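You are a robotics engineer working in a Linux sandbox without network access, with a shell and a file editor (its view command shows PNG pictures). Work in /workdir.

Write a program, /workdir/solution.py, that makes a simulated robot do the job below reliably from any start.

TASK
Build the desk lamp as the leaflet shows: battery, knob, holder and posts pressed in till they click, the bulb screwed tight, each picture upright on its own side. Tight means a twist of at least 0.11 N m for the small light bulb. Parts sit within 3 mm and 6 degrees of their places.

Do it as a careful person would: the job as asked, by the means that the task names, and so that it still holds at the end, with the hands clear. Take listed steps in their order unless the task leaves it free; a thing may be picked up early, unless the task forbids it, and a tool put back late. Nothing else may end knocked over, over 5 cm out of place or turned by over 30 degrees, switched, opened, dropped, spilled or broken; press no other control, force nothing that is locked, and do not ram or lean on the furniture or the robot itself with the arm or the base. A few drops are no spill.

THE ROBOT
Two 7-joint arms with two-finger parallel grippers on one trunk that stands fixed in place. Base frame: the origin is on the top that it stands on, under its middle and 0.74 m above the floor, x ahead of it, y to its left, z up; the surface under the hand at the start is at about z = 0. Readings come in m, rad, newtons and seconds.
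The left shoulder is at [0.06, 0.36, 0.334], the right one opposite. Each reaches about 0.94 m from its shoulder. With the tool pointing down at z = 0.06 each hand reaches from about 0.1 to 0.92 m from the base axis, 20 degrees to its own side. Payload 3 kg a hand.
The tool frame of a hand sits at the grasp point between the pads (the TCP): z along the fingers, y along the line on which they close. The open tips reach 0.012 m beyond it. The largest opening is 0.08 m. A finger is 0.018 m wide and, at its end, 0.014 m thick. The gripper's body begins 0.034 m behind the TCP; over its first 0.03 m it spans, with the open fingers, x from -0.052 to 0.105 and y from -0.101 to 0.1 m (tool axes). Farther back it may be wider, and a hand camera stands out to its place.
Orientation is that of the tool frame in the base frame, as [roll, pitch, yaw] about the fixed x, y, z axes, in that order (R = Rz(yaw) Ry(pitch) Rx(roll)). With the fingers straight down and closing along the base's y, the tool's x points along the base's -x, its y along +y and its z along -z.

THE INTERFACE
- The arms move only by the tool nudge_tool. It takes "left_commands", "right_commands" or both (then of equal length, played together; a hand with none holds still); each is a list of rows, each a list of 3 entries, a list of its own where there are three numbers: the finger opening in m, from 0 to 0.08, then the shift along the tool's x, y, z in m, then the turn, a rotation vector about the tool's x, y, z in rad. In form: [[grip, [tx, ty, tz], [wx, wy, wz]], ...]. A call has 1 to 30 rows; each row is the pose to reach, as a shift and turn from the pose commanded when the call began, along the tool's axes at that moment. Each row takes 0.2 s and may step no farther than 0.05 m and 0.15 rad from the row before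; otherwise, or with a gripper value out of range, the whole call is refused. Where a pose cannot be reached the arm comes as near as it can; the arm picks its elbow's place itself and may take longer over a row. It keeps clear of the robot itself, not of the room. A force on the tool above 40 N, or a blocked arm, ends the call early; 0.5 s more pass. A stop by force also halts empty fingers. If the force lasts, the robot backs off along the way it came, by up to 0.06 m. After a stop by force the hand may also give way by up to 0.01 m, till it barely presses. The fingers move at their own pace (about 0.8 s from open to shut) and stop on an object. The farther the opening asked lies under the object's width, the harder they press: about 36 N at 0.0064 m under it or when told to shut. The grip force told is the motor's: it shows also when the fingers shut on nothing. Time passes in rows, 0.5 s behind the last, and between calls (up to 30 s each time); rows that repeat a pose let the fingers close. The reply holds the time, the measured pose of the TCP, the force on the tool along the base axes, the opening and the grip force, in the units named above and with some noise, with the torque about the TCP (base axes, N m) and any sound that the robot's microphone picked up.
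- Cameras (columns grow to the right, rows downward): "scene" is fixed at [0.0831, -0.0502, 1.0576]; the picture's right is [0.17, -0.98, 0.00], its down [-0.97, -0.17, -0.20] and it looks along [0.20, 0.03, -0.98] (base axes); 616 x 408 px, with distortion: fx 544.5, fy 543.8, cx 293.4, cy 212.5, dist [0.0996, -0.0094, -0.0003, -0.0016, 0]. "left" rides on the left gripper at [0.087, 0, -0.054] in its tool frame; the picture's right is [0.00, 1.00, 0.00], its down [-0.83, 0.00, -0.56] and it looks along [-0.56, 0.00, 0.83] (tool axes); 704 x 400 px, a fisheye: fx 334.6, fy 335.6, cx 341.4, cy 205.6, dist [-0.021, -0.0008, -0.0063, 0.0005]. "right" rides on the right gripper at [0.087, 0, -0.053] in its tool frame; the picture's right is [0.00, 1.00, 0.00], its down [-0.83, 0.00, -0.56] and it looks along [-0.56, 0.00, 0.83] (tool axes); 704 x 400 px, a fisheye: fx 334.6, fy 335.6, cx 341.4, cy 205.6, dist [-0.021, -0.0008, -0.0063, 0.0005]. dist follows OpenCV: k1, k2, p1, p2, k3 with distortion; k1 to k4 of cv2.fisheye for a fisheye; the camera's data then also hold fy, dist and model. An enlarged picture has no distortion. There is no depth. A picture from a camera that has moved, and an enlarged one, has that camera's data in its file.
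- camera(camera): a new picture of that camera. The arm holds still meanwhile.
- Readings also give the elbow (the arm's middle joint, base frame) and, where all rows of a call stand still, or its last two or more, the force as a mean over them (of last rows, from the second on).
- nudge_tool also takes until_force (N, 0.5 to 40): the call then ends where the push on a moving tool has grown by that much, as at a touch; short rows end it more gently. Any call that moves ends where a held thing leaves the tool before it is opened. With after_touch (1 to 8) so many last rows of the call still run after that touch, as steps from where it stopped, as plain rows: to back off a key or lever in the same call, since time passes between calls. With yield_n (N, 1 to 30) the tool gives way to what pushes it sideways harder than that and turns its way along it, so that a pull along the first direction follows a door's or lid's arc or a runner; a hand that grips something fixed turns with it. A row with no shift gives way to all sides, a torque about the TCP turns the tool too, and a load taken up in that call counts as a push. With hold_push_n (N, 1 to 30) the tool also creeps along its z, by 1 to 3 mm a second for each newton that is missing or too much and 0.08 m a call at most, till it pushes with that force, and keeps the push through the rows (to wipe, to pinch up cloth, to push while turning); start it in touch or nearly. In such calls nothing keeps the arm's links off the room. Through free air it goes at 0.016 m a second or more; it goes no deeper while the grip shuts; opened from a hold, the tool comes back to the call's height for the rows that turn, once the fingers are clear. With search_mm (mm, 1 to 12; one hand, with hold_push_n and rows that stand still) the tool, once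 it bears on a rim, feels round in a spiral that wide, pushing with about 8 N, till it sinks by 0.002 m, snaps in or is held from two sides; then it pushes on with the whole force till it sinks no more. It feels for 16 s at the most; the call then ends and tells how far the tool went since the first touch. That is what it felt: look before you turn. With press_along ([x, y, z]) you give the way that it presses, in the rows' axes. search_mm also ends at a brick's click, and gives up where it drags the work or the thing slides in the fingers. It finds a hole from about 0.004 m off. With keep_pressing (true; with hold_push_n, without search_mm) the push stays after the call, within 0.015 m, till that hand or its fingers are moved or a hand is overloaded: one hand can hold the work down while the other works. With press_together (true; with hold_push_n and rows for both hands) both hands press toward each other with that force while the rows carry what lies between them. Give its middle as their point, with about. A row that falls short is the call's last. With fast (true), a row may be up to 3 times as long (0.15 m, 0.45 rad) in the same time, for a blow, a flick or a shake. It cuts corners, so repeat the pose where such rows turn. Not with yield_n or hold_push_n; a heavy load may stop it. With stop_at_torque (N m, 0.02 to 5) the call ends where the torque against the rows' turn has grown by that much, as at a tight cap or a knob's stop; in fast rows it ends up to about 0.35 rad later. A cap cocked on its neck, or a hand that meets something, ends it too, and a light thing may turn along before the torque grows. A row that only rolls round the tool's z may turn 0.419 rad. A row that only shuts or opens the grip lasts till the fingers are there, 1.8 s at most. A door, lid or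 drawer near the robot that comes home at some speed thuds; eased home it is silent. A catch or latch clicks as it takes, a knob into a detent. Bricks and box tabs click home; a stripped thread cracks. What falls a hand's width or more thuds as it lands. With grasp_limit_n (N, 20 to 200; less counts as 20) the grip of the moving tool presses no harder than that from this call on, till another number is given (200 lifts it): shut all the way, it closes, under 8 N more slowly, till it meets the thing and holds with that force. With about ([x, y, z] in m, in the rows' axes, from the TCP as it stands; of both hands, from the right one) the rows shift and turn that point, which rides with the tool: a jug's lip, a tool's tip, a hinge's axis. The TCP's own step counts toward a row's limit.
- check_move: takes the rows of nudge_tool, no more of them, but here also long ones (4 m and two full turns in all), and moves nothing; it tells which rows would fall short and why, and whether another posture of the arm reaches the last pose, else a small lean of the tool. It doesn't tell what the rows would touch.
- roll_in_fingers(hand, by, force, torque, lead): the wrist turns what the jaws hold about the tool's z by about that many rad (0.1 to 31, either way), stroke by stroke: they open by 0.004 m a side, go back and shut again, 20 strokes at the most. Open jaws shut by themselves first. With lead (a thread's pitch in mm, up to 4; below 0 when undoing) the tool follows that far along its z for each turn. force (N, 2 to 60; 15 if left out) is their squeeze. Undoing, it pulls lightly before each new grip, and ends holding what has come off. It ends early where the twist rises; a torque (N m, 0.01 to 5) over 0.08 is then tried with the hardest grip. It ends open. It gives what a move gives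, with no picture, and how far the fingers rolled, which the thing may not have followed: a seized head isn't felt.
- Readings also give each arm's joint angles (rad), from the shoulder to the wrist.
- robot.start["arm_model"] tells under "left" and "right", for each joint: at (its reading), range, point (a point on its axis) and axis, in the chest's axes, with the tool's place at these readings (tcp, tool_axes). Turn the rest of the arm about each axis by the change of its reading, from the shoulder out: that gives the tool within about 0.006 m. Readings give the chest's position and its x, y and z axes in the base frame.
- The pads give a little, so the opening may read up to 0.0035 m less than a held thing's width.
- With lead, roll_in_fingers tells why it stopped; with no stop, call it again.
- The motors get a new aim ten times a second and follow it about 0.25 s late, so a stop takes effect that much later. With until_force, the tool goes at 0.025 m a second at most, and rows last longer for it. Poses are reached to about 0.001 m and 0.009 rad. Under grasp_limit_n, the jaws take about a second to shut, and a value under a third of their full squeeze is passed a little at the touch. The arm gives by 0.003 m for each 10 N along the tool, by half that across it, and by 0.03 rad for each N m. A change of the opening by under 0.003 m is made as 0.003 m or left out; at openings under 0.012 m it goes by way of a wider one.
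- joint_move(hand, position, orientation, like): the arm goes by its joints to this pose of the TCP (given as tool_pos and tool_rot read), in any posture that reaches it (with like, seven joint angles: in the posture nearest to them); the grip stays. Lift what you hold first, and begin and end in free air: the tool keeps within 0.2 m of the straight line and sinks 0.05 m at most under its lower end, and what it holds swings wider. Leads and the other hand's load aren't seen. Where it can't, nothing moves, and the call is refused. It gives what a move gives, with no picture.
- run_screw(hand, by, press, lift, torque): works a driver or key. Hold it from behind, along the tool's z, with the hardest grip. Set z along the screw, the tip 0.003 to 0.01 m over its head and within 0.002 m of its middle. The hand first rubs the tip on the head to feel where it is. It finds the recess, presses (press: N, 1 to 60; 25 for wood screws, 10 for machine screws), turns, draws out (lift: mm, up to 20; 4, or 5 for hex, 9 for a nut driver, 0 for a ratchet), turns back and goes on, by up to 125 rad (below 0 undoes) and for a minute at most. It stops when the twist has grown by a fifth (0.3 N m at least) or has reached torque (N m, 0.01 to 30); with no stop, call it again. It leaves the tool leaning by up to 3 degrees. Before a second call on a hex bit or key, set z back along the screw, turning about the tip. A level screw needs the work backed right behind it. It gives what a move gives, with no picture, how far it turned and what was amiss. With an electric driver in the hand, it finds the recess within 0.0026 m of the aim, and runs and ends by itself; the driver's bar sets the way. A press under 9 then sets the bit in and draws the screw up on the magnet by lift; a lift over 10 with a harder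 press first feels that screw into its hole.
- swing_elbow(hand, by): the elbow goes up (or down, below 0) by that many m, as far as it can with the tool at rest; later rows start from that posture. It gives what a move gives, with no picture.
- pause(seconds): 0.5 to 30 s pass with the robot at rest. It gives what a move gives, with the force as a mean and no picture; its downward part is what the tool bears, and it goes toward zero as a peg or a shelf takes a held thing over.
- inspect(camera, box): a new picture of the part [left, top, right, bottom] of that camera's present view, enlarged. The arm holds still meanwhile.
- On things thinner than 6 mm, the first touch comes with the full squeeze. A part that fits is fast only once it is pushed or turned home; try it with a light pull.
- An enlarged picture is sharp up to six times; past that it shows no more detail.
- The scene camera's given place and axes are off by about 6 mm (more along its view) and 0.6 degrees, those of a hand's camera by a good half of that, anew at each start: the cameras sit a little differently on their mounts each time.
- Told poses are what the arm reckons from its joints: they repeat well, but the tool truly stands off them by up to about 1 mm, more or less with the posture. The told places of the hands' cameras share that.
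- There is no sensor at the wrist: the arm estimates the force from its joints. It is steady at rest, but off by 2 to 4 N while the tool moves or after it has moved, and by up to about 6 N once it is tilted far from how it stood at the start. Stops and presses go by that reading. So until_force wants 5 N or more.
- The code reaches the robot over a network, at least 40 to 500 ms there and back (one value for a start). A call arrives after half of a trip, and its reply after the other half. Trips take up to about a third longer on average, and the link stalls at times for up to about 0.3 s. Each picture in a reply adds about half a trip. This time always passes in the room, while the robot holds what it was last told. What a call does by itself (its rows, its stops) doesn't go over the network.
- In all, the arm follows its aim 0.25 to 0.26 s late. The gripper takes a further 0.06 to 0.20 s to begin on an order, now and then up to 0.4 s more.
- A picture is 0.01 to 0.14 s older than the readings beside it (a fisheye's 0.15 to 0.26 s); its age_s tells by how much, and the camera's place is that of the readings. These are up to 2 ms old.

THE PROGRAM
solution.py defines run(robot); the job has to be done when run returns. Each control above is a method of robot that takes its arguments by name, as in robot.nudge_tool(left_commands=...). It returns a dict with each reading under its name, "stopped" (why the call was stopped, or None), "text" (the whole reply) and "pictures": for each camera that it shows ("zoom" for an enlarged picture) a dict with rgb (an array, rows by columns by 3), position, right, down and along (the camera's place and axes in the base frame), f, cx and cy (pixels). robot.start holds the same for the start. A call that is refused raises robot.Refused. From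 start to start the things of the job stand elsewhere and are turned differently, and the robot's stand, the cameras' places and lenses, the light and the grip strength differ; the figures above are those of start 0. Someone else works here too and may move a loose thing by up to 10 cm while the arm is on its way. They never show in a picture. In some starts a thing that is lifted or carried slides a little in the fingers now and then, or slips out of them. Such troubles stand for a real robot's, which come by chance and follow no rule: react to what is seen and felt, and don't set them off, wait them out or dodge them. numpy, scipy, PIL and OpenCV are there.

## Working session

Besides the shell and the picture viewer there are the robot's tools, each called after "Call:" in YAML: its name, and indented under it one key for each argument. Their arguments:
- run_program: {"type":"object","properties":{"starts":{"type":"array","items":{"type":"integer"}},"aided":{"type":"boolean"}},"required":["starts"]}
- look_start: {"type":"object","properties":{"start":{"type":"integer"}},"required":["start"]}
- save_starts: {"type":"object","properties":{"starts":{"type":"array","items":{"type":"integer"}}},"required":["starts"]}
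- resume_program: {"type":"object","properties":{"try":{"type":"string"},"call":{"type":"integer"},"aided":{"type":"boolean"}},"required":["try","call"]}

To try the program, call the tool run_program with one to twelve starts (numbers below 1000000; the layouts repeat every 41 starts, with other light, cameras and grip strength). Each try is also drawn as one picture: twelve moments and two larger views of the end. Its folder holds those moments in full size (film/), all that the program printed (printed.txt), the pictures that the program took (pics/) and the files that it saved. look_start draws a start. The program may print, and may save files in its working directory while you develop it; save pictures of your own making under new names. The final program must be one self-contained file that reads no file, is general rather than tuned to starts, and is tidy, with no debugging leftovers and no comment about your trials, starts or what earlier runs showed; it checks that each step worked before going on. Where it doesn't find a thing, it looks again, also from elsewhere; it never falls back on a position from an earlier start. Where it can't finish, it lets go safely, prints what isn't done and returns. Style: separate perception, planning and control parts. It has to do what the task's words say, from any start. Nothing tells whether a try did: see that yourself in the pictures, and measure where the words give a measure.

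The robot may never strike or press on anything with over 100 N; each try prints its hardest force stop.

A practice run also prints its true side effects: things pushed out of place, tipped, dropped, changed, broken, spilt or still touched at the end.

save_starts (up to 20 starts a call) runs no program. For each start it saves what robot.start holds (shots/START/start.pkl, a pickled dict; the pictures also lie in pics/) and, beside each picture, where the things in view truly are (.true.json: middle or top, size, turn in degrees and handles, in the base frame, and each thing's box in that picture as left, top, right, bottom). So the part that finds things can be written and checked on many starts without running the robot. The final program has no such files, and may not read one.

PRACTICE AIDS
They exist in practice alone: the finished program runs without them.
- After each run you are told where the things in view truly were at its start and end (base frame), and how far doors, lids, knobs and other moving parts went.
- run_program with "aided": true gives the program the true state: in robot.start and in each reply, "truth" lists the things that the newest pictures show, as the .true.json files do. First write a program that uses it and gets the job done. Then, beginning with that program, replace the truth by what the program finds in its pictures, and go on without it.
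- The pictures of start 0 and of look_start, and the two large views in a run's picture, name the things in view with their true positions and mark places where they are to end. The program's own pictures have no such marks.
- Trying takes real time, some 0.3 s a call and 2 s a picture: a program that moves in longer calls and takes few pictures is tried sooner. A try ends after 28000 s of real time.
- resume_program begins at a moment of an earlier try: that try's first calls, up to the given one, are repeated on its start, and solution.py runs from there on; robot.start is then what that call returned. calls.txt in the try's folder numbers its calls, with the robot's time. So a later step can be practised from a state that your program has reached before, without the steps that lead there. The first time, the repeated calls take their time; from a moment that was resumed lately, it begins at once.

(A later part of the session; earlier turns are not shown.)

View /workdir/tmp/a.png

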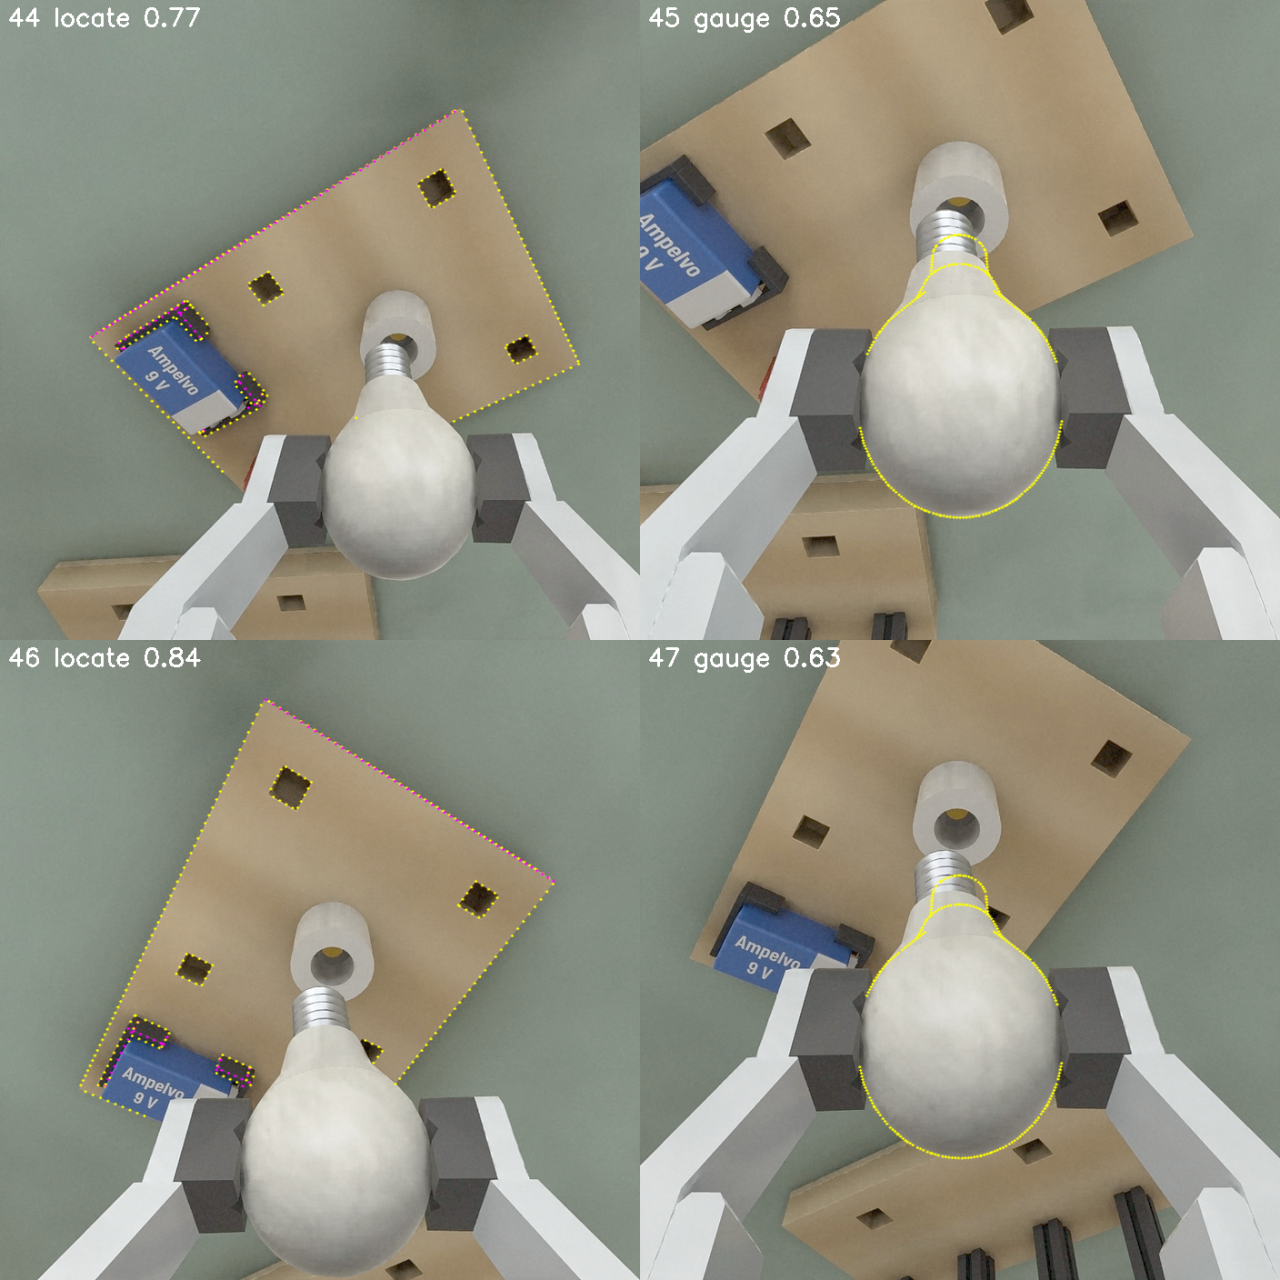

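```bash
cd /workdir/dev; cat p4_find.py
```

```text
# ======================================================================================
# Perception: finding things
# ======================================================================================

# By how much a thing may be off what is believed: along x, y, z, about x, y, z, and about its own axis.
RESTING = (0.01, 0.01, 0.7 * MM, 0.008, 0.008, 0.2, 0.0)
NEARLY = (0.004, 0.004, 0.8 * MM, 0.008, 0.008, 0.05, 0.0)
TUMBLED = (0.01, 0.01, 0.004, 0.08, 0.08, 0.2, 0.0)
SEATED = (0.001, 0.001, 0.003, 0.03, 0.03, 0.03, 0.0)
LODGED = (0.003, 0.003, 0.003, 0.06, 0.06, 0.06, 0.0)
IN_HAND = (0.002, 0.4 * MM, 0.002, 0.012, 0.05, 0.02, 0.0)
IN_OTHER_HAND = (0.002, 0.001, 0.002, 0.015, 0.05, 0.02, 0.0)
TABLE_MIDDLE, TABLE_STEPS, TABLE_PITCH = np.array([0.3, 0.0, 0.012]), 140, 0.005


@dataclass
class Find:
    score: float
    thing: Thing


def respin(view, thing, frame, spread, blockers=()):
    """Fits the turn of a round thing, which may have rolled, about its own axis; returns its pose and how well it matches."""
    angles = np.radians(np.arange(-40, 50, 8))
    merit = [match_of(view, thing.shape, thing.pose @ turn(z=angle), blockers) - 0.05 * abs(angle) for angle in angles]
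    pose = thing.pose @ turn(z=angles[np.argmax(merit)])
    return refine([view], Thing(thing.shape, pose), frame, (*spread[:6], 0.1), 1.5 * MM, blockers)


def settle(view, thing, spread, reach, blockers=()):
    """Fits a resting thing to a view."""
    frame = shift(*thing.middle)
    pose, match = refine([view], thing, frame, spread, reach, blockers)
    return respin(view, Thing(HOLDER, pose), frame, spread, blockers) if thing.shape is HOLDER else (pose, match)


def spot(view, shape, around, radius, blockers=()):
    """The likeliest pose of a shape that rests within `radius` of a place."""
    best = Find(0.0, None)
    for score, pose in search(view, shape, STANCES[shape.kind], around, radius, blockers)[:3]:
        if score > max(0.3, best.score):
            pose, match = settle(view, Thing(shape, pose), RESTING, 0.002 + 0.05 * shape.radius, blockers)
            best = max(best, Find(score * (0.5 + 0.5 * match), Thing(shape, pose)), key=lambda find: find.score)
    return best


def patches(view, shape, colour, blockers):
    """Places on the table that show about as much of a colour as the shape would."""
    mask = (view.flattened(TABLE_MIDDLE, TABLE_STEPS, TABLE_PITCH, blockers) == colour).astype(np.float32)
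    size = int(min(1.2 * shape.radius, 0.09) / TABLE_PITCH) + 1
    share = cv2.blur(mask, (size, size)) - cv2.blur(mask, (3 * size, 3 * size))
    for _ in range(10):
        _, most, _, at = cv2.minMaxLoc(share)
        if most < 0.12:
            return
        cv2.circle(share, at, int(shape.radius / TABLE_PITCH) + 1, 0, -1)
        place = TABLE_MIDDLE[:2] + (np.array(at) - TABLE_STEPS) * TABLE_PITCH
        if 0 < place[0] < 0.78 and abs(place[1]) < 0.66:
            yield place


def find_things(views, shapes, known):
    """Looks for the named shapes all over the table; `known` things are ruled out. Returns those found."""
    finds = [(name, spot(view, shape, place, 0.01 + min(shape.radius, 0.12), known))
             for name, shape in shapes.items() for view in views for place in patches(view, shape, shape.main_colour, known)]
    found = {}
    for name, find in sorted(finds, key=lambda pair: -pair[1].score):
        if find.score > 0.5 and name not in found and not any(overlap(find.thing, other) for other in found.values()):
            found[name] = find.thing
    return found


def overlap(a, b):
    def covers(thing, point):
        return (np.abs(apply(inv(thing.pose), point) - thing.shape.middle) < thing.shape.high - thing.shape.middle + 0.004).all()
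    return covers(a, b.middle) or covers(b, a.middle)


def outside_leaflet(points, known):
    """For each set of points how far, up to a little, it stays clear of the leaflet on its easel."""
    boxes = [(thing.pose, thing.shape.bulk[0]) for thing in known if thing.shape is LEAFLET]
    return room_to_boxes(np.concatenate([points, 0 * points[..., :1]], -1), boxes)


def telling_colour(shape):
    """As a row of flags: the colour by which a shape is best told from others."""
    return np.arange(ANY)[None] == (shape.pieces[1].colour if shape in PANELS.values() else shape.main_colour)


def glimpses(views, shape, known):
    """Places at any height where several views agree on a shape's colour, which no known thing accounts for."""
    points = np.random.default_rng(0).uniform((0, -0.55, 0), (0.75, 0.9, 0.13), (600000, 1, 3))
    allowed = np.vstack([telling_colour(shape), np.isin(range(ANY), list(shape.colours))])
    telling, own = np.array([Evidence(view, known).votes(points, allowed) for view in views]).transpose(2, 0, 1)
    merit = (telling == 1).sum(0) - 2 * ((telling < 0) & (own < 1)).sum(0)
    agreed = (merit > 0) & (outside_leaflet(points, known) > 0.01)
    points, weights, places = points[agreed, 0][:3000], 4.0 ** merit[agreed][:3000], []
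    near = np.linalg.norm(points[:, None] - points, axis=2) < 0.025
    while len(places) < 3 and (near @ weights).max(initial=0) > 40:
        cluster = near[np.argmax(near @ weights)]
        places.append(np.average(points[cluster], 0, weights[cluster]))
        weights = weights * (np.linalg.norm(points - places[-1], axis=1) > shape.radius + 0.02)
    return [Thing(shape, shift(*place - shape.middle)) for place in places]


def leads(views, shape, known):
    """Rough poses at which a lost part may be lying, the likeliest first."""
    finds = [search(view, shape, TUMBLES[shape], place, 0.01 + shape.radius, known)[0]
             for view in views for colour in shape.colours for place in patches(view, shape, colour, known)]
    things = []
    for score, pose in sorted(finds, key=lambda find: -find[0]):
        if score > 0.3 and not any(overlap(Thing(shape, pose), other) for other in things):
            things.append(Thing(shape, pose))
    return things


def clues(views, shape, known, guesses):
    """Where to look closer for a lost part, the most promising first: where its outline and its colour agree."""
    def near(thing, others):
        return any(np.linalg.norm((thing.middle - other.middle)[:2]) < 0.04 for other in others)

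    lying, seen = leads(views, shape, known)[:3], glimpses(views, shape, known)[:2]
    things = [thing for thing in lying if near(thing, seen)] + seen[:1] + lying[:1] + guesses + lying[1:] + seen[1:]
    return [thing for k, thing in enumerate(things) if not near(thing, things[:k])]


def propped(thing, others, eye):
    """The pose of a thing that seems, from the eye, to lie on the table, if it really lies or leans on the others."""
    shape, middle = thing.shape, thing.middle
    points = apply(thing.pose, shape.low + (shape.high - shape.low) * np.mgrid[0:1:9j, 0:1:9j, 0:1:9j].reshape(3, -1).T)
    ground = np.zeros(len(points))
    for other, corners in [(other, corners) for other in others for corners in other.shape.bulk]:
        if (top := apply(other.pose, corners)[:, 2].max()) < 0.05:
            local = apply(inv(other.pose), points)
            over = ((local > corners.min(0)) & (local < corners.max(0)))[:, :2].all(1)
            ground[over] = np.maximum(ground[over], top)
    levers = np.c_[np.ones(len(points)), points[:, 1] - middle[1], middle[0] - points[:, 0]]
    lift, *tilt = linprog((1, 0, 0), -levers, np.maximum(points[:, 2], 0) - ground, bounds=[(0, 1), *[(-0.5, 0.5)] * 2]).x
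    return shift(*middle + (eye - middle) * lift / (eye - middle)[2]) @ turn(*tilt) @ shift(*-middle) @ thing.pose


def support(evidence, shape, poses):
    """How well the colours in several views bear a shape out at each of the poses; it can't reach into table or leaflet."""
    body, marks = np.mean([each.support(shape, poses) for each in evidence], axis=0)
    points = shape.probes[0][::3] @ poses[:, :3, :3].transpose(0, 2, 1) + poses[:, None, :3, 3]
    room = np.minimum(points[..., 2].min(1), outside_leaflet(points, evidence[0].known) + 0.003)
    return body + 0.5 * marks + np.minimum(room, 0) / 0.02


def climb(evidence, shape, poses, spreads, survivors):
    """Shakes poses of a shape's middle toward more support, dropping the worst; returns them and their support."""
    rng, centred = np.random.default_rng(0), shift(*-shape.middle)
    scores = support(evidence, shape, poses @ centred)
    for spread in spreads:
        tries = poses.copy()
        tries[:, :3, :3] = Rotation.from_rotvec(rng.normal(0, spread, (len(poses), 3))).as_matrix() @ poses[:, :3, :3]
        tries[:, :3, 3] += rng.normal(0, 0.4 * spread * shape.radius, (len(poses), 3))
        new = support(evidence, shape, tries @ centred)
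        poses[new > scores], scores = tries[new > scores], np.maximum(new, scores)
        keep = np.sort(np.argsort(-scores)[:max(int(0.8 * len(poses)), survivors)])
        poses, scores = poses[keep], scores[keep]
    return poses, scores


def free_poses(evidence, lead):
    """A few poses of any tilt and height near a lead that the colours bear out, each also turned over in every way."""
    shape, rng = lead.shape, np.random.default_rng(0)
    places = lead.middle * (1, 1, 0) + rng.uniform((-1, -1, 0), 1, (60000, 3)) * (shape.radius + 0.03) * (1, 1, 1.7)
    votes = sum(each.votes(places[:, None], telling_colour(shape))[:, 0] for each in evidence)
    poses = np.tile(np.eye(4), (2400, 1, 1))
    poses[:, :3, :3], poses[:, :3, 3] = Rotation.random(2400, rng).as_matrix(), places[np.argsort(-votes)[:120]].repeat(20, 0)
    poses, scores = climb(evidence, shape, poses, np.geomspace(0.4, 0.02, 80), 60)
    best, *rest = poses[np.argsort(-scores)]
    other = next((pose for pose in rest if abs(best[:3, 2] @ pose[:3, 2]) < 0.9), rest[0])
    flips = [np.eye(4), *[turn(*math.pi * axis) for axis in np.eye(3)]]
    poses = np.array([pose @ flip for pose in (best, other) for flip in flips])
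    if shape in PANELS.values():
        tries, scores = climb(evidence, shape, poses.repeat(20, 0), np.geomspace(0.3, 0.02, 80), 160)
        poses = tries[scores.reshape(8, 20).argmax(1) + 20 * np.arange(8)]
    return poses @ shift(*-shape.middle)


def spun(views, thing, known):
    """The pose of a long or round thing turned about its own axis to suit the edges; a round one's x is set level."""
    if thing.shape not in (KNOB, HOLDER, BULB, POST):
        return thing.pose
    level = thing.pose @ turn(z=math.atan2(-thing.pose[2, 0], thing.pose[2, 1]))
    poses = [level @ turn(z=angle) for angle in np.arange(0, 1.5, 0.26)] if thing.shape in (POST, HOLDER) else [level]
    return max(poses, key=lambda pose: sum(match_of(view, thing.shape, pose, known) for view in views))


def right_way_up(evidence, thing):
    """A panel as measured, or turned end for end if the tips of its picture show better that way."""
    shape = thing.shape
    rim, middle = shape.pieces[1].points * (1, 0, 1), shift(*shape.middle)
    tips = np.linspace(rim.mean(0), rim, 11)[6:10].reshape(-1, 3)
    poses = [thing.pose, thing.pose @ middle @ turn(y=math.pi) @ inv(middle)]
    votes = [sum(each.votes(apply(pose, tips), telling_colour(shape)).sum() for each in evidence) for pose in poses]
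    return Thing(shape, poses[int(np.argmax(votes))])


def bedded(thing):
    """A thing as measured, but set right on the table if it all but rests there, and never reaching into it."""
    pose, shape = thing.pose, thing.shape
    up = max((rest[2, :3] for rest in TUMBLES[shape]), key=lambda up: up @ pose[2, :3])
    tilt = np.cross(pose[:3, :3] @ up, (0, 0, 1))
    if np.linalg.norm(tilt) * shape.radius < 2 * MM:
        pose = shift(*thing.middle) @ turn(*tilt) @ shift(*-thing.middle) @ pose
    lowest = apply(pose, shape.points)[:, 2].min()
    return Thing(shape, shift(z=-lowest if lowest < 2 * MM else 0.0) @ pose)


def study(views, lead, known):
    """How a lost part lies, leans or stands near a lead, going by close views of which the first is from above."""
    shape, evidence, finds = lead.shape, [Evidence(view, known) for view in views], []
    flat = [pose for _, pose in search(views[0], shape, TUMBLES[shape], lead.middle, 0.035, known)[:6]]
    raised = [propped(Thing(shape, pose), known, views[0].pose[:3, 3]) for pose in flat]
    loose = [lead.pose] + [pose for pose, low in zip(raised, flat) if gap(pose, low)[0] > MM]
    loose += [spun(views, Thing(shape, pose), known) for pose in free_poses(evidence, lead)]
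    for poses, spread, trust in ((flat, RESTING, 1.0), (loose, TUMBLED, 0.93)):
        for pose in poses:
            for reach in (0.005, 0.002):
                pose, _ = refine(views, Thing(shape, pose), shift(*apply(pose, shape.middle)), spread, reach, known)
            match = np.mean([match_of(view, shape, pose, known) for view in views])
            on_head = shape is POST and pose[2, 2] < -0.6
            score = support(evidence, shape, pose[None])[0] * (0.3 + 0.7 * match) * trust * (0.6 if on_head else 1)
            finds.append(Find(float(score), Thing(shape, pose)))
    best = max(finds, key=lambda find: find.score)
    return Find(best.score, bedded(right_way_up(evidence, best.thing) if shape in PANELS.values() else best.thing))


def find_leaflet(views):
    """The leaflet, known by its white lower edge with table in front of it; None if the views don't show that."""
    steps = np.stack(np.meshgrid(np.linspace(-0.2, 0.2, 21), (0.004, 0.01), 0), -1).reshape(-1, 3)

    def merit(pose):
        sheet = apply(pose, steps)
        shares = []
        for points, colour in ((sheet, WHITE), (sheet * (1, 1, 0) - 0.03 * pose[:3, 1] * (1, 1, 0), TABLE)):
            pixels = [view.pixels(apply(inv(view.pose), points)) for view in views]
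            shares.append(np.any([view.shows(at) & (view.colours_at(at) == colour) for view, at in zip(views, pixels)], axis=0).mean())
        return shares[0] * (0.2 + 0.8 * shares[1])

    poses = [pose for view in views for around in ((0.48, 0.06), (0.62, 0.06))
             for _, pose in search(view, LEAFLET_FOOT, STANCES[LEAFLET_FOOT], around, 0.2)[:2]]
    fits = [refine(views, Thing(LEAFLET, pose), pose @ turn(x=-math.pi / 3), RESTING, 0.012) for pose in sorted(poses, key=merit)[-4:]]
    pose, _ = max(fits, key=lambda fit: merit(fit[0]) + fit[1])
    return Thing(LEAFLET, pose) if merit(pose) > 0.4 else None


def right_edge(views):
    """The y up to which the table is seen to go on the right."""
    table = np.any([view.flattened(TABLE_MIDDLE * (1, 1, 0), TABLE_STEPS, TABLE_PITCH) == TABLE for view in views], axis=0)
    first = np.argmax(table[:, TABLE_STEPS - 25:TABLE_STEPS + 25].mean(1) > 0.5)
    return TABLE_MIDDLE[1] + (first - TABLE_STEPS) * TABLE_PITCH


def panels_in(rack, views):
    """In which slot each panel stands, going by the pictures' colours; None if the views don't tell."""
    poses, names = [rack.pose @ shift(*np.array(place) * MM) for place in RACK_PLACES], list(PANELS)
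    face = np.stack(np.meshgrid(np.linspace(-25, 25, 11), 0, np.linspace(28, 85, 11)), -1).reshape(-1, 3) * MM
    votes = np.zeros((len(poses), len(names)))
    for view in views:
        for k, pose in enumerate(poses):
            pixels = view.pixels(apply(inv(view.pose) @ pose, face))
            facing = abs(unit(apply(inv(pose), view.pose[:3, 3]))[1])
            seen = view.colours_at(pixels)[view.shows(pixels)]
            votes[k] += [facing * (seen == PANELS[name].pieces[1].colour).sum() for name in names]
    slots, which = linear_sum_assignment(votes, maximize=True)
    if (votes[slots, which] < 3).sum() > 1:
        return None
    return {names[k]: Thing(PANELS[names[k]], poses[slot]) for slot, k in zip(slots, which)}


def calibrate(views, base):
    """From views of the base by one hand: the correction to its camera's mount, and the base's pose."""
    fits = [(view, *refine([view], base, base.pose, (0.01, 0.01, 0.01, 0.03, 0.03, 0.03, 0), 0.01)) for view in views]
    seen = [(view.pose, inv(view.pose) @ pose) for view, pose, match in fits if match > 0.5]
    if len(seen) < 3:
        return None
    level = flat_pose(*base.pose[:2, 3], yaw_of(base.pose))
    noise = np.array([0.2, 0.2, 0.3, 1.5, 1.5, 0.7]) * MM
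    doubt = np.array([3, 3, 5, 7, 7, 7, 20, 20, 0.4, 1.5, 1.5, 100]) * MM

    def misses(x):
        back, mount = inv(level @ step_pose(x[6:])), step_pose(x[:6])
        return np.concatenate([step_of(back @ camera @ mount @ pose) / noise for camera, pose in seen] + [x / doubt])

    fit = least_squares(misses, np.zeros(12), x_scale=MM, loss="soft_l1", f_scale=2.0)
    if np.sqrt(np.mean(fit.fun ** 2)) > 2.5:
        return None
    return step_pose(fit.x[:6]), level @ step_pose(fit.x[6:])


def marks_shown(view, thing, blockers=()):
    """From -1 to 1, how well a view bears out the marks on a thing; 0 where they can't be seen."""
    return Evidence(view, blockers).support(thing.shape, thing.pose[None])[1][0]


def in_fingers(view, held, tool, spread=IN_HAND):
    """Fits a held thing, which may have slid or swung between the pads; returns its pose and how well it matches."""
    shape, local = held.shape, inv(tool) @ held.pose
    step = 1.2 * MM / np.linalg.norm(apply(local, shape.points), axis=1).max()
    swings = np.array([turn(y=k * step) for k in range(-int(0.25 / step), int(0.25 / step) + 1)])
    depths = np.arange(-0.006, min(0.012 - apply(local, shape.points)[:, 2].min(), 0.028), MM)
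    slides = np.array([shift(x * MM, 0, z) for x in range(-6, 7) for z in depths])
    starts = list(likeliest(view, held, (tool @ slides[:, None] @ swings @ local).reshape(-1, 4, 4), 5))
    if shape is ROOF:
        spread, spins = (*spread[:6], 0.1), np.array([turn(z=angle) for angle in np.arange(-0.5, 0.5, step)])
        poses = tool @ np.array([shift(z=z) for z in depths[::2]])[:, None, None] @ swings[::2, None] @ local @ spins
        starts += list(likeliest(view, held, poses.reshape(-1, 4, 4), 3))
    best = refine([view], held, tool, spread, 0.002)
    needed = best[1] + 0.03
    for pose in starts:
        for reach in (0.002, 0.001):
            pose, match = refine([view], Thing(shape, pose), tool, spread, reach)
        if match > needed:
            best, needed = (pose, match), match
    if shape is BATTERY:
        turned = Thing(shape, best[0] @ shift(x=-3.5 * MM) @ turn(z=math.pi))
        if marks_shown(view, Thing(shape, best[0])) < 0 and marks_shown(view, turned) > 0.4:
            return refine([view], turned, tool, spread, 0.002)
    return respin(view, Thing(shape, best[0]), tool, spread) if shape is HOLDER else best


def in_seat(view, thing, blockers, spread=SEATED):
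    """Fits a thing that should be in its seat, but may stand proud or askew; returns its pose and how well it matches."""
    best = refine([view], thing, thing.pose, spread, 0.003, blockers)
    middle = thing.pose @ shift(*thing.shape.middle)
    starts = [(shift(z=height) @ thing.pose, spread) for height in (0.004, 0.008)]
    if best[1] < 0.5 and thing.shape.radius < 0.04:
        starts += [(shift(z=0.004) @ middle @ turn(*tilt) @ inv(middle) @ thing.pose, LODGED)
                   for tilt in ((0.3, 0), (-0.3, 0), (0, 0.2), (0, -0.2))]
    for pose, doubt in starts:
        other = refine([view], Thing(thing.shape, pose), thing.pose, doubt, 0.003, blockers)
        best = other if other[1] > best[1] + 0.1 else best
    return best
```

```bash
cd /workdir/dev; cat p8_scout.py
```

```text
# ======================================================================================
# Control: looking round, and keeping track of things
# ======================================================================================

UNSURVEYED = Shape(Solid(box((100, 800), 1100, (0, 270))),
                   bulk=[box((100, 560), 1100, (0, 135)), box((560, 800), 1100, (0, 270))])
LOOSE = {"base": BASE, "stand": FULL_STAND, "rack": FULL_RACK, "roof": ROOF,
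         "battery": BATTERY, "knob": KNOB, "holder": HOLDER, "bulb": BULB}
# Hand, the place that it looks at, and the azimuth and slant of its view.
SURVEYS = [
    [("right", (0.33, -0.25), 0.0, 0.0), ("right", (0.43, -0.05), 0.0, 0.2),
     ("left", (0.43, 0.1), 0.0, 0.2), ("left", (0.33, 0.33), 0.0, 0.0)],
    [("left", (0.2, 0.1), -1.6, 0.3), ("right", (0.2, -0.1), 1.6, 0.3),
     ("right", (0.42, -0.3), -1.2, 0.4), ("left", (0.42, 0.3), 1.2, 0.4), ("left", (0.35, 0.62), 0.0, 0.0)]]


class Scout:
    """Takes the cameras to where they are needed and puts what they show into the world."""

    def __init__(self, crew):
        self.crew, self.world = crew, crew.world

    def wide_views(self, survey):
        """Views of the table from high up; a hand that holds something leaves its share to the other."""
        views = []
        for hand, (x, y), azimuth, slant in survey:
            hand = OTHER[hand] if self.crew.arms[hand].part else hand
            cameras = [camera_pose((x, y, 0), distance, azimuth + more, slant)
                       for distance in (0.55, 0.5) for more in (0, 0.4, -0.4)]
            for _, _, posture in self.crew.vantages(hand, cameras)[:1]:
                self.crew.travel(hand, posture)
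                views.append(self.crew.look(hand))
        return views

    def search_table(self, shapes, needed):
        """Looks for the named shapes, from more sides if a needed one is missing; returns those found and the views."""
        views, found = [], {}
        for survey in SURVEYS:
            views += self.wide_views(survey)
            found |= find_things(views, {n: s for n, s in shapes.items() if n not in found}, list(found.values()))
            if not (missing := [name for name in needed if name not in found]):
                return found, views
        raise DeadEnd(f"not found: {', '.join(missing)}")

    def survey(self):
        """Calibrates the cameras on the lamp's base, then finds everything on the table."""
        self.world.put("unsurveyed", Thing(UNSURVEYED, np.eye(4)))
        for arm in self.crew.arms.values():
            arm.glide(shift(-0.05, 0, max(0.42 - arm.pose[2, 3], 0)) @ arm.aim, 0.045)
        base = self.search_table({"base": BASE}, ["base"])[0]["base"]
        for hand in HANDS:
            base = self.calibrate(hand, base)
        found, views = self.search_table(LOOSE, LOOSE)
        for name, thing in found.items():
            self.world.put(name, Thing(thing.shape.kind, thing.pose))
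        for name, place in zip(POST_NAMES, STAND_PLACES):
            self.world.put(name, Thing(POST, found["stand"].pose @ shift(*np.array(place) * MM)), "stand")
        if not self.note_room(views):
            self.note_room(views + self.wide_views(SURVEYS[1]))
        self.read_rack()
        self.world.take("unsurveyed")

    def note_room(self, views):
        """Notes how far the table goes and where the leaflet stands; tells whether the views show the leaflet."""
        self.world.right_wall = min(right_edge(views) + 0.005, self.world.right_wall)
        if leaflet := find_leaflet(views):
            self.world.put("leaflet", leaflet)
        return leaflet is not None

    def resurvey(self):
        """Looks over the table again, for the loose things that have gone astray or been moved; returns the views."""
        world = self.world
        shapes = {name: shape if name == "rack" else world.whole(name).shape
                  for name, shape in LOOSE.items() if name in world.things and not world.carriers[name]}
        found, views = self.search_table(shapes, world.astray & shapes.keys())
        for name, thing in found.items():
            before = world.things[name]
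            end_for_end = name == "rack" and thing.pose[:3, 0] @ before.pose[:3, 0] < 0
            pose = thing.pose @ turn(z=math.pi * end_for_end)
            if name in world.astray or np.linalg.norm(apply(pose, before.shape.corners) - before.corners, axis=1).min() > 0.008:
                world.move(name, pose)
        self.note_room(views)
        world.astray &= {part.name for part in STEPS} - world.things.keys()
        return views

    def recover(self, part, berths):
        """Looks over the table again, and for the part at hand if that has gone astray.

        `berths` are the places that it may have fallen into, as poses in their carriers' frames."""
        world = self.world
        last_seen = [world.things[part.name]] if part.name in world.things else []
        if part.name in world.astray:
            world.take(part.name)
        views = self.resurvey()
        if part.name in world.astray and not self.in_berth(part, berths):
            self.track_down(part, views, last_seen)
        world.astray.clear()

    def in_berth(self, part, berths):
        """Looks whether a lost part stands in one of its berths; each is struck off as it is looked at."""
        while berths:
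            carrier, local = berths.popitem()
            thing, others = Thing(part.shape, self.world.things[carrier].pose @ local), self.world.others()
            for view in self.close_views(thing, (0.55, 0.55)):
                pose, match = in_seat(view, thing, others, LODGED)
                near = np.linalg.norm((pose - thing.pose)[:2, 3]) < 0.008
                if near and match > 0.35 and marks_shown(view, Thing(part.shape, pose), others) > -0.5:
                    wedged = gap(pose, thing.pose)[1] > 0.15
                    self.world.put(part.name, *((Thing(part.shape, pose), None) if wedged else (thing, carrier)))
                    return True
        return False

    def track_down(self, part, views, guesses):
        """Follows up the guesses and what wide views show of a lost part, and last of all looks into the lamp."""
        best, lamp = Find(0.0, None), self.world.things["base"].pose @ shift(0, LAMP_AXIS_Y * MM, 0.06)
        for survey, more in (([], []), (SURVEYS[1], [Thing(part.shape, lamp @ shift(*-part.shape.middle))])):
            found = clues(self.wide_views(survey) or views, part.shape, self.world.others(), [] if survey else guesses)
            for lead in [lead for lead in found if self.world.is_open(lead.middle)][:4] + more:
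                best = max(best, self.make_out(lead), key=lambda find: find.score)
                if best.score > 0.55:
                    break
            if best.score > 0.35:
                return self.world.put(part.name, best.thing)
        raise DeadEnd(f"the {part.name} isn't to be found")

    def make_out(self, lead):
        """How a lost part lies near a lead; if that isn't where the cameras were aimed, it is looked at once more."""
        find = Find(0.0, lead)
        for _ in range(2):
            lead, views = find.thing, list(self.close_views(find.thing, (0.05, 0.65, 0.65, 0.65)))
            find = study(views, lead, self.world.others()) if views else find
            if find.score < 0.2 or np.linalg.norm(find.thing.middle - lead.middle) < 0.02:
                break
        return find if self.world.is_open(find.thing.middle) else Find(0.0, lead)

    def close_views(self, thing, slants, taken=()):
        """Yields a view of a thing at each slant, from sides that differ from each other and from the cameras `taken`."""
        for slant in slants:
            cameras = [camera_pose(thing.middle, 0.2 + thing.shape.radius + farther, azimuth, slant + more)
                       for azimuth in np.arange(-3, 3.2, 0.4) for farther, more in ((0, 0), (0.06, -0.2))]
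            options = [(cost + 3 * self.crew.tactics.hidden_share(camera[:3, 3], thing) + 5 * camera[2, 3]
                        - 2 * min([0.8] + [np.linalg.norm(camera[:3, 2] - other[:3, 2]) for other in taken]), hand, posture)
                       for hand in HANDS for cost, camera, posture in self.crew.vantages(hand, cameras)]
            for _, hand, posture in sorted(options, key=lambda option: option[0])[:1]:
                self.crew.travel(hand, posture)
                view = self.crew.look(hand, grown(thing, 0.025))
                taken = [*taken, view.pose]
                yield view

    def calibrate(self, hand, base):
        """Views the base from several sides and corrects the camera's mount by it; returns the base as measured."""
        cameras = [camera_pose(base.middle, distance, azimuth, slant) for azimuth in np.arange(-3, 3.2, 0.4)
                   for distance, slant in ((0.3, 0.05), (0.3, 0.35), (0.33, 0.6))]
        vantages, views = self.crew.vantages(hand, cameras), []
        for count in (4, 3, 3):
            chosen = []
            for _ in range(min(count, len(vantages))):
                taken = [view.pose for view in views] + [camera for _, camera, _ in chosen]
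                novelty = [min([gap(camera, c)[1] + 5 * gap(camera, c)[0] for c in taken], default=0) - 1.5 * cost
                           for cost, camera, _ in vantages]
                chosen.append(vantages.pop(int(np.argmax(novelty))))
            for _, _, posture in sorted(chosen, key=lambda vantage: vantage[2][6]):
                self.crew.travel(hand, posture)
                views.append(self.crew.look(hand, base.corners))
            if result := calibrate(views, base):
                self.crew.eyes[hand].mount = self.crew.eyes[hand].mount @ result[0]
                return Thing(BASE, result[1])
        raise Setback(f"the {hand} camera can't be calibrated")

    def read_rack(self):
        """Looks at the panels' faces to tell which is which."""
        rack, views = self.world.things["rack"], []
        cameras = [camera_pose(rack.middle, 0.42, yaw_of(rack.pose) + side + more, slant)
                   for side in (-math.pi / 2, math.pi / 2) for more in (0, 0.35, -0.35) for slant in (0.5, 0.75)]
        options = [(cost + camera[2, 3] * 5, hand, posture) for hand in HANDS
                   for cost, camera, posture in self.crew.vantages(hand, cameras)]
        for _, hand, posture in sorted(options, key=lambda option: option[0])[:4]:
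            self.crew.travel(hand, posture)
            views.append(self.crew.look(hand, rack.corners))
            rack = Thing(RACK, refine(views, rack, rack.pose, NEARLY, 0.005)[0])
            if panels := panels_in(rack, views):
                self.world.put("rack", rack)
                for name, thing in panels.items():
                    self.world.put(name, thing, "rack")
                return
        raise Setback("the panels can't be told apart")

    def locate(self, hand, name):
        """Measures, from where the hand is, a thing that should be near its known pose."""
        world, arm = self.world, self.crew.arms[hand]
        name = "rack" if world.carriers[name] == "rack" else name
        if name in ("base", "rack"):
            world.move(name, flat_pose(*world.things[name].pose[:2, 3], yaw_of(world.things[name].pose)))
        with_it = POST_NAMES if name == "base" and set(POST_NAMES) <= set(world.riders(name)) else []
        thing = joined(*[world.things[each] for each in (name, *with_it)])
        blockers = world.others(name, *with_it) + ([arm.held] if arm.part else [])
        pose, match = settle(self.crew.look(hand, thing.corners), thing, NEARLY, 0.004, blockers)
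        if match < 0.55 and thing.shape in STANCES and not world.carriers[name] and name != "rack":
            view = self.crew.look(hand, thing.middle + box(*[0.1 + thing.shape.radius] * 2, 0.02))
            find = spot(view, thing.shape, thing.middle, 0.06, blockers)
            if find.score > 0.5:
                closer = settle(self.crew.look(hand, find.thing.corners), find.thing, NEARLY, 0.003, blockers)
                pose, match = closer if closer[1] > match else (pose, match)
        if match < 0.3:
            raise Lost(name)
        world.move(name, pose)

    def gauge(self, hand):
        """Measures how the hand's load sits in its fingers; if it can't be made out, looks whether it has swung far round."""
        arm = self.crew.arms[hand]
        view = self.crew.look(hand, grown(arm.held, 0.004 + 0.2 * arm.load.shape.radius))
        pose, match = in_fingers(view, arm.held, arm.pose)
        if match < 0.45:
            swung = [Thing(arm.load.shape, arm.pose @ turn(y=0.4 * k) @ arm.load.pose) for k in (-3, -2, -1, 1, 2, 3)]
            view = self.crew.look(hand, np.vstack([thing.corners for thing in swung]))
            other = max((in_fingers(view, thing, arm.pose) for thing in swung), key=lambda fit: fit[1])
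            pose, match = other if other[1] > max(match + 0.15, 0.45) else (pose, match)
        if match > 0.3:
            arm.load.pose = inv(arm.pose) @ pose

    def gauge_across(self, hand):
        """Measures a hand's load with the other hand's camera, which can see it from the pads' side."""
        arm, other = self.crew.arms[hand], OTHER[hand]
        cameras = [camera_pose(arm.held.middle, 0.28, yaw_of(arm.pose) + side + more, slant)
                   for side in (-math.pi / 2, math.pi / 2) for more in (0, 0.5, -0.5, 1, -1) for slant in (0.8, 1.1)]
        for _, _, posture in sorted(self.crew.vantages(other, cameras, alone=False), key=lambda vantage: vantage[0])[:1]:
            self.crew.travel(other, posture, alone=False)
            pose, match = in_fingers(self.crew.look(other, grown(arm.held, 0.03)), arm.held, arm.pose, IN_OTHER_HAND)
            self.crew.park(other)
            if match > 0.4:
                thing = Thing(arm.load.shape, pose)
                pose, _ = refine([self.crew.look(hand, grown(thing, 0.01))], thing, arm.pose, IN_HAND, 0.002)
                arm.load.pose = inv(arm.pose) @ pose

    def confirm(self, hand, name):
        """Makes sure that a part that was let go is in its seat; returns by how much its highest corner stands proud."""
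        thing, others = self.world.things[name], self.world.others(name)
        first = self.crew.look(hand, grown(thing, 0.012))
        for view in itertools.chain([first], self.close_views(thing, (0.5, 0.5), [first.pose])):
            pose, match = in_seat(view, thing, others)
            off = inv(thing.pose) @ pose
            if match > 0.35 and np.linalg.norm(off[:2, 3]) < 0.0025 and gap(thing.pose, pose)[1] < 0.1:
                return off[2, 3] + max(0.0, lean_of(off) - 0.02) * np.linalg.norm(thing.shape.high[:2])
        self.world.take(name)
        raise Lost(name, "doesn't stand at its seat")
```

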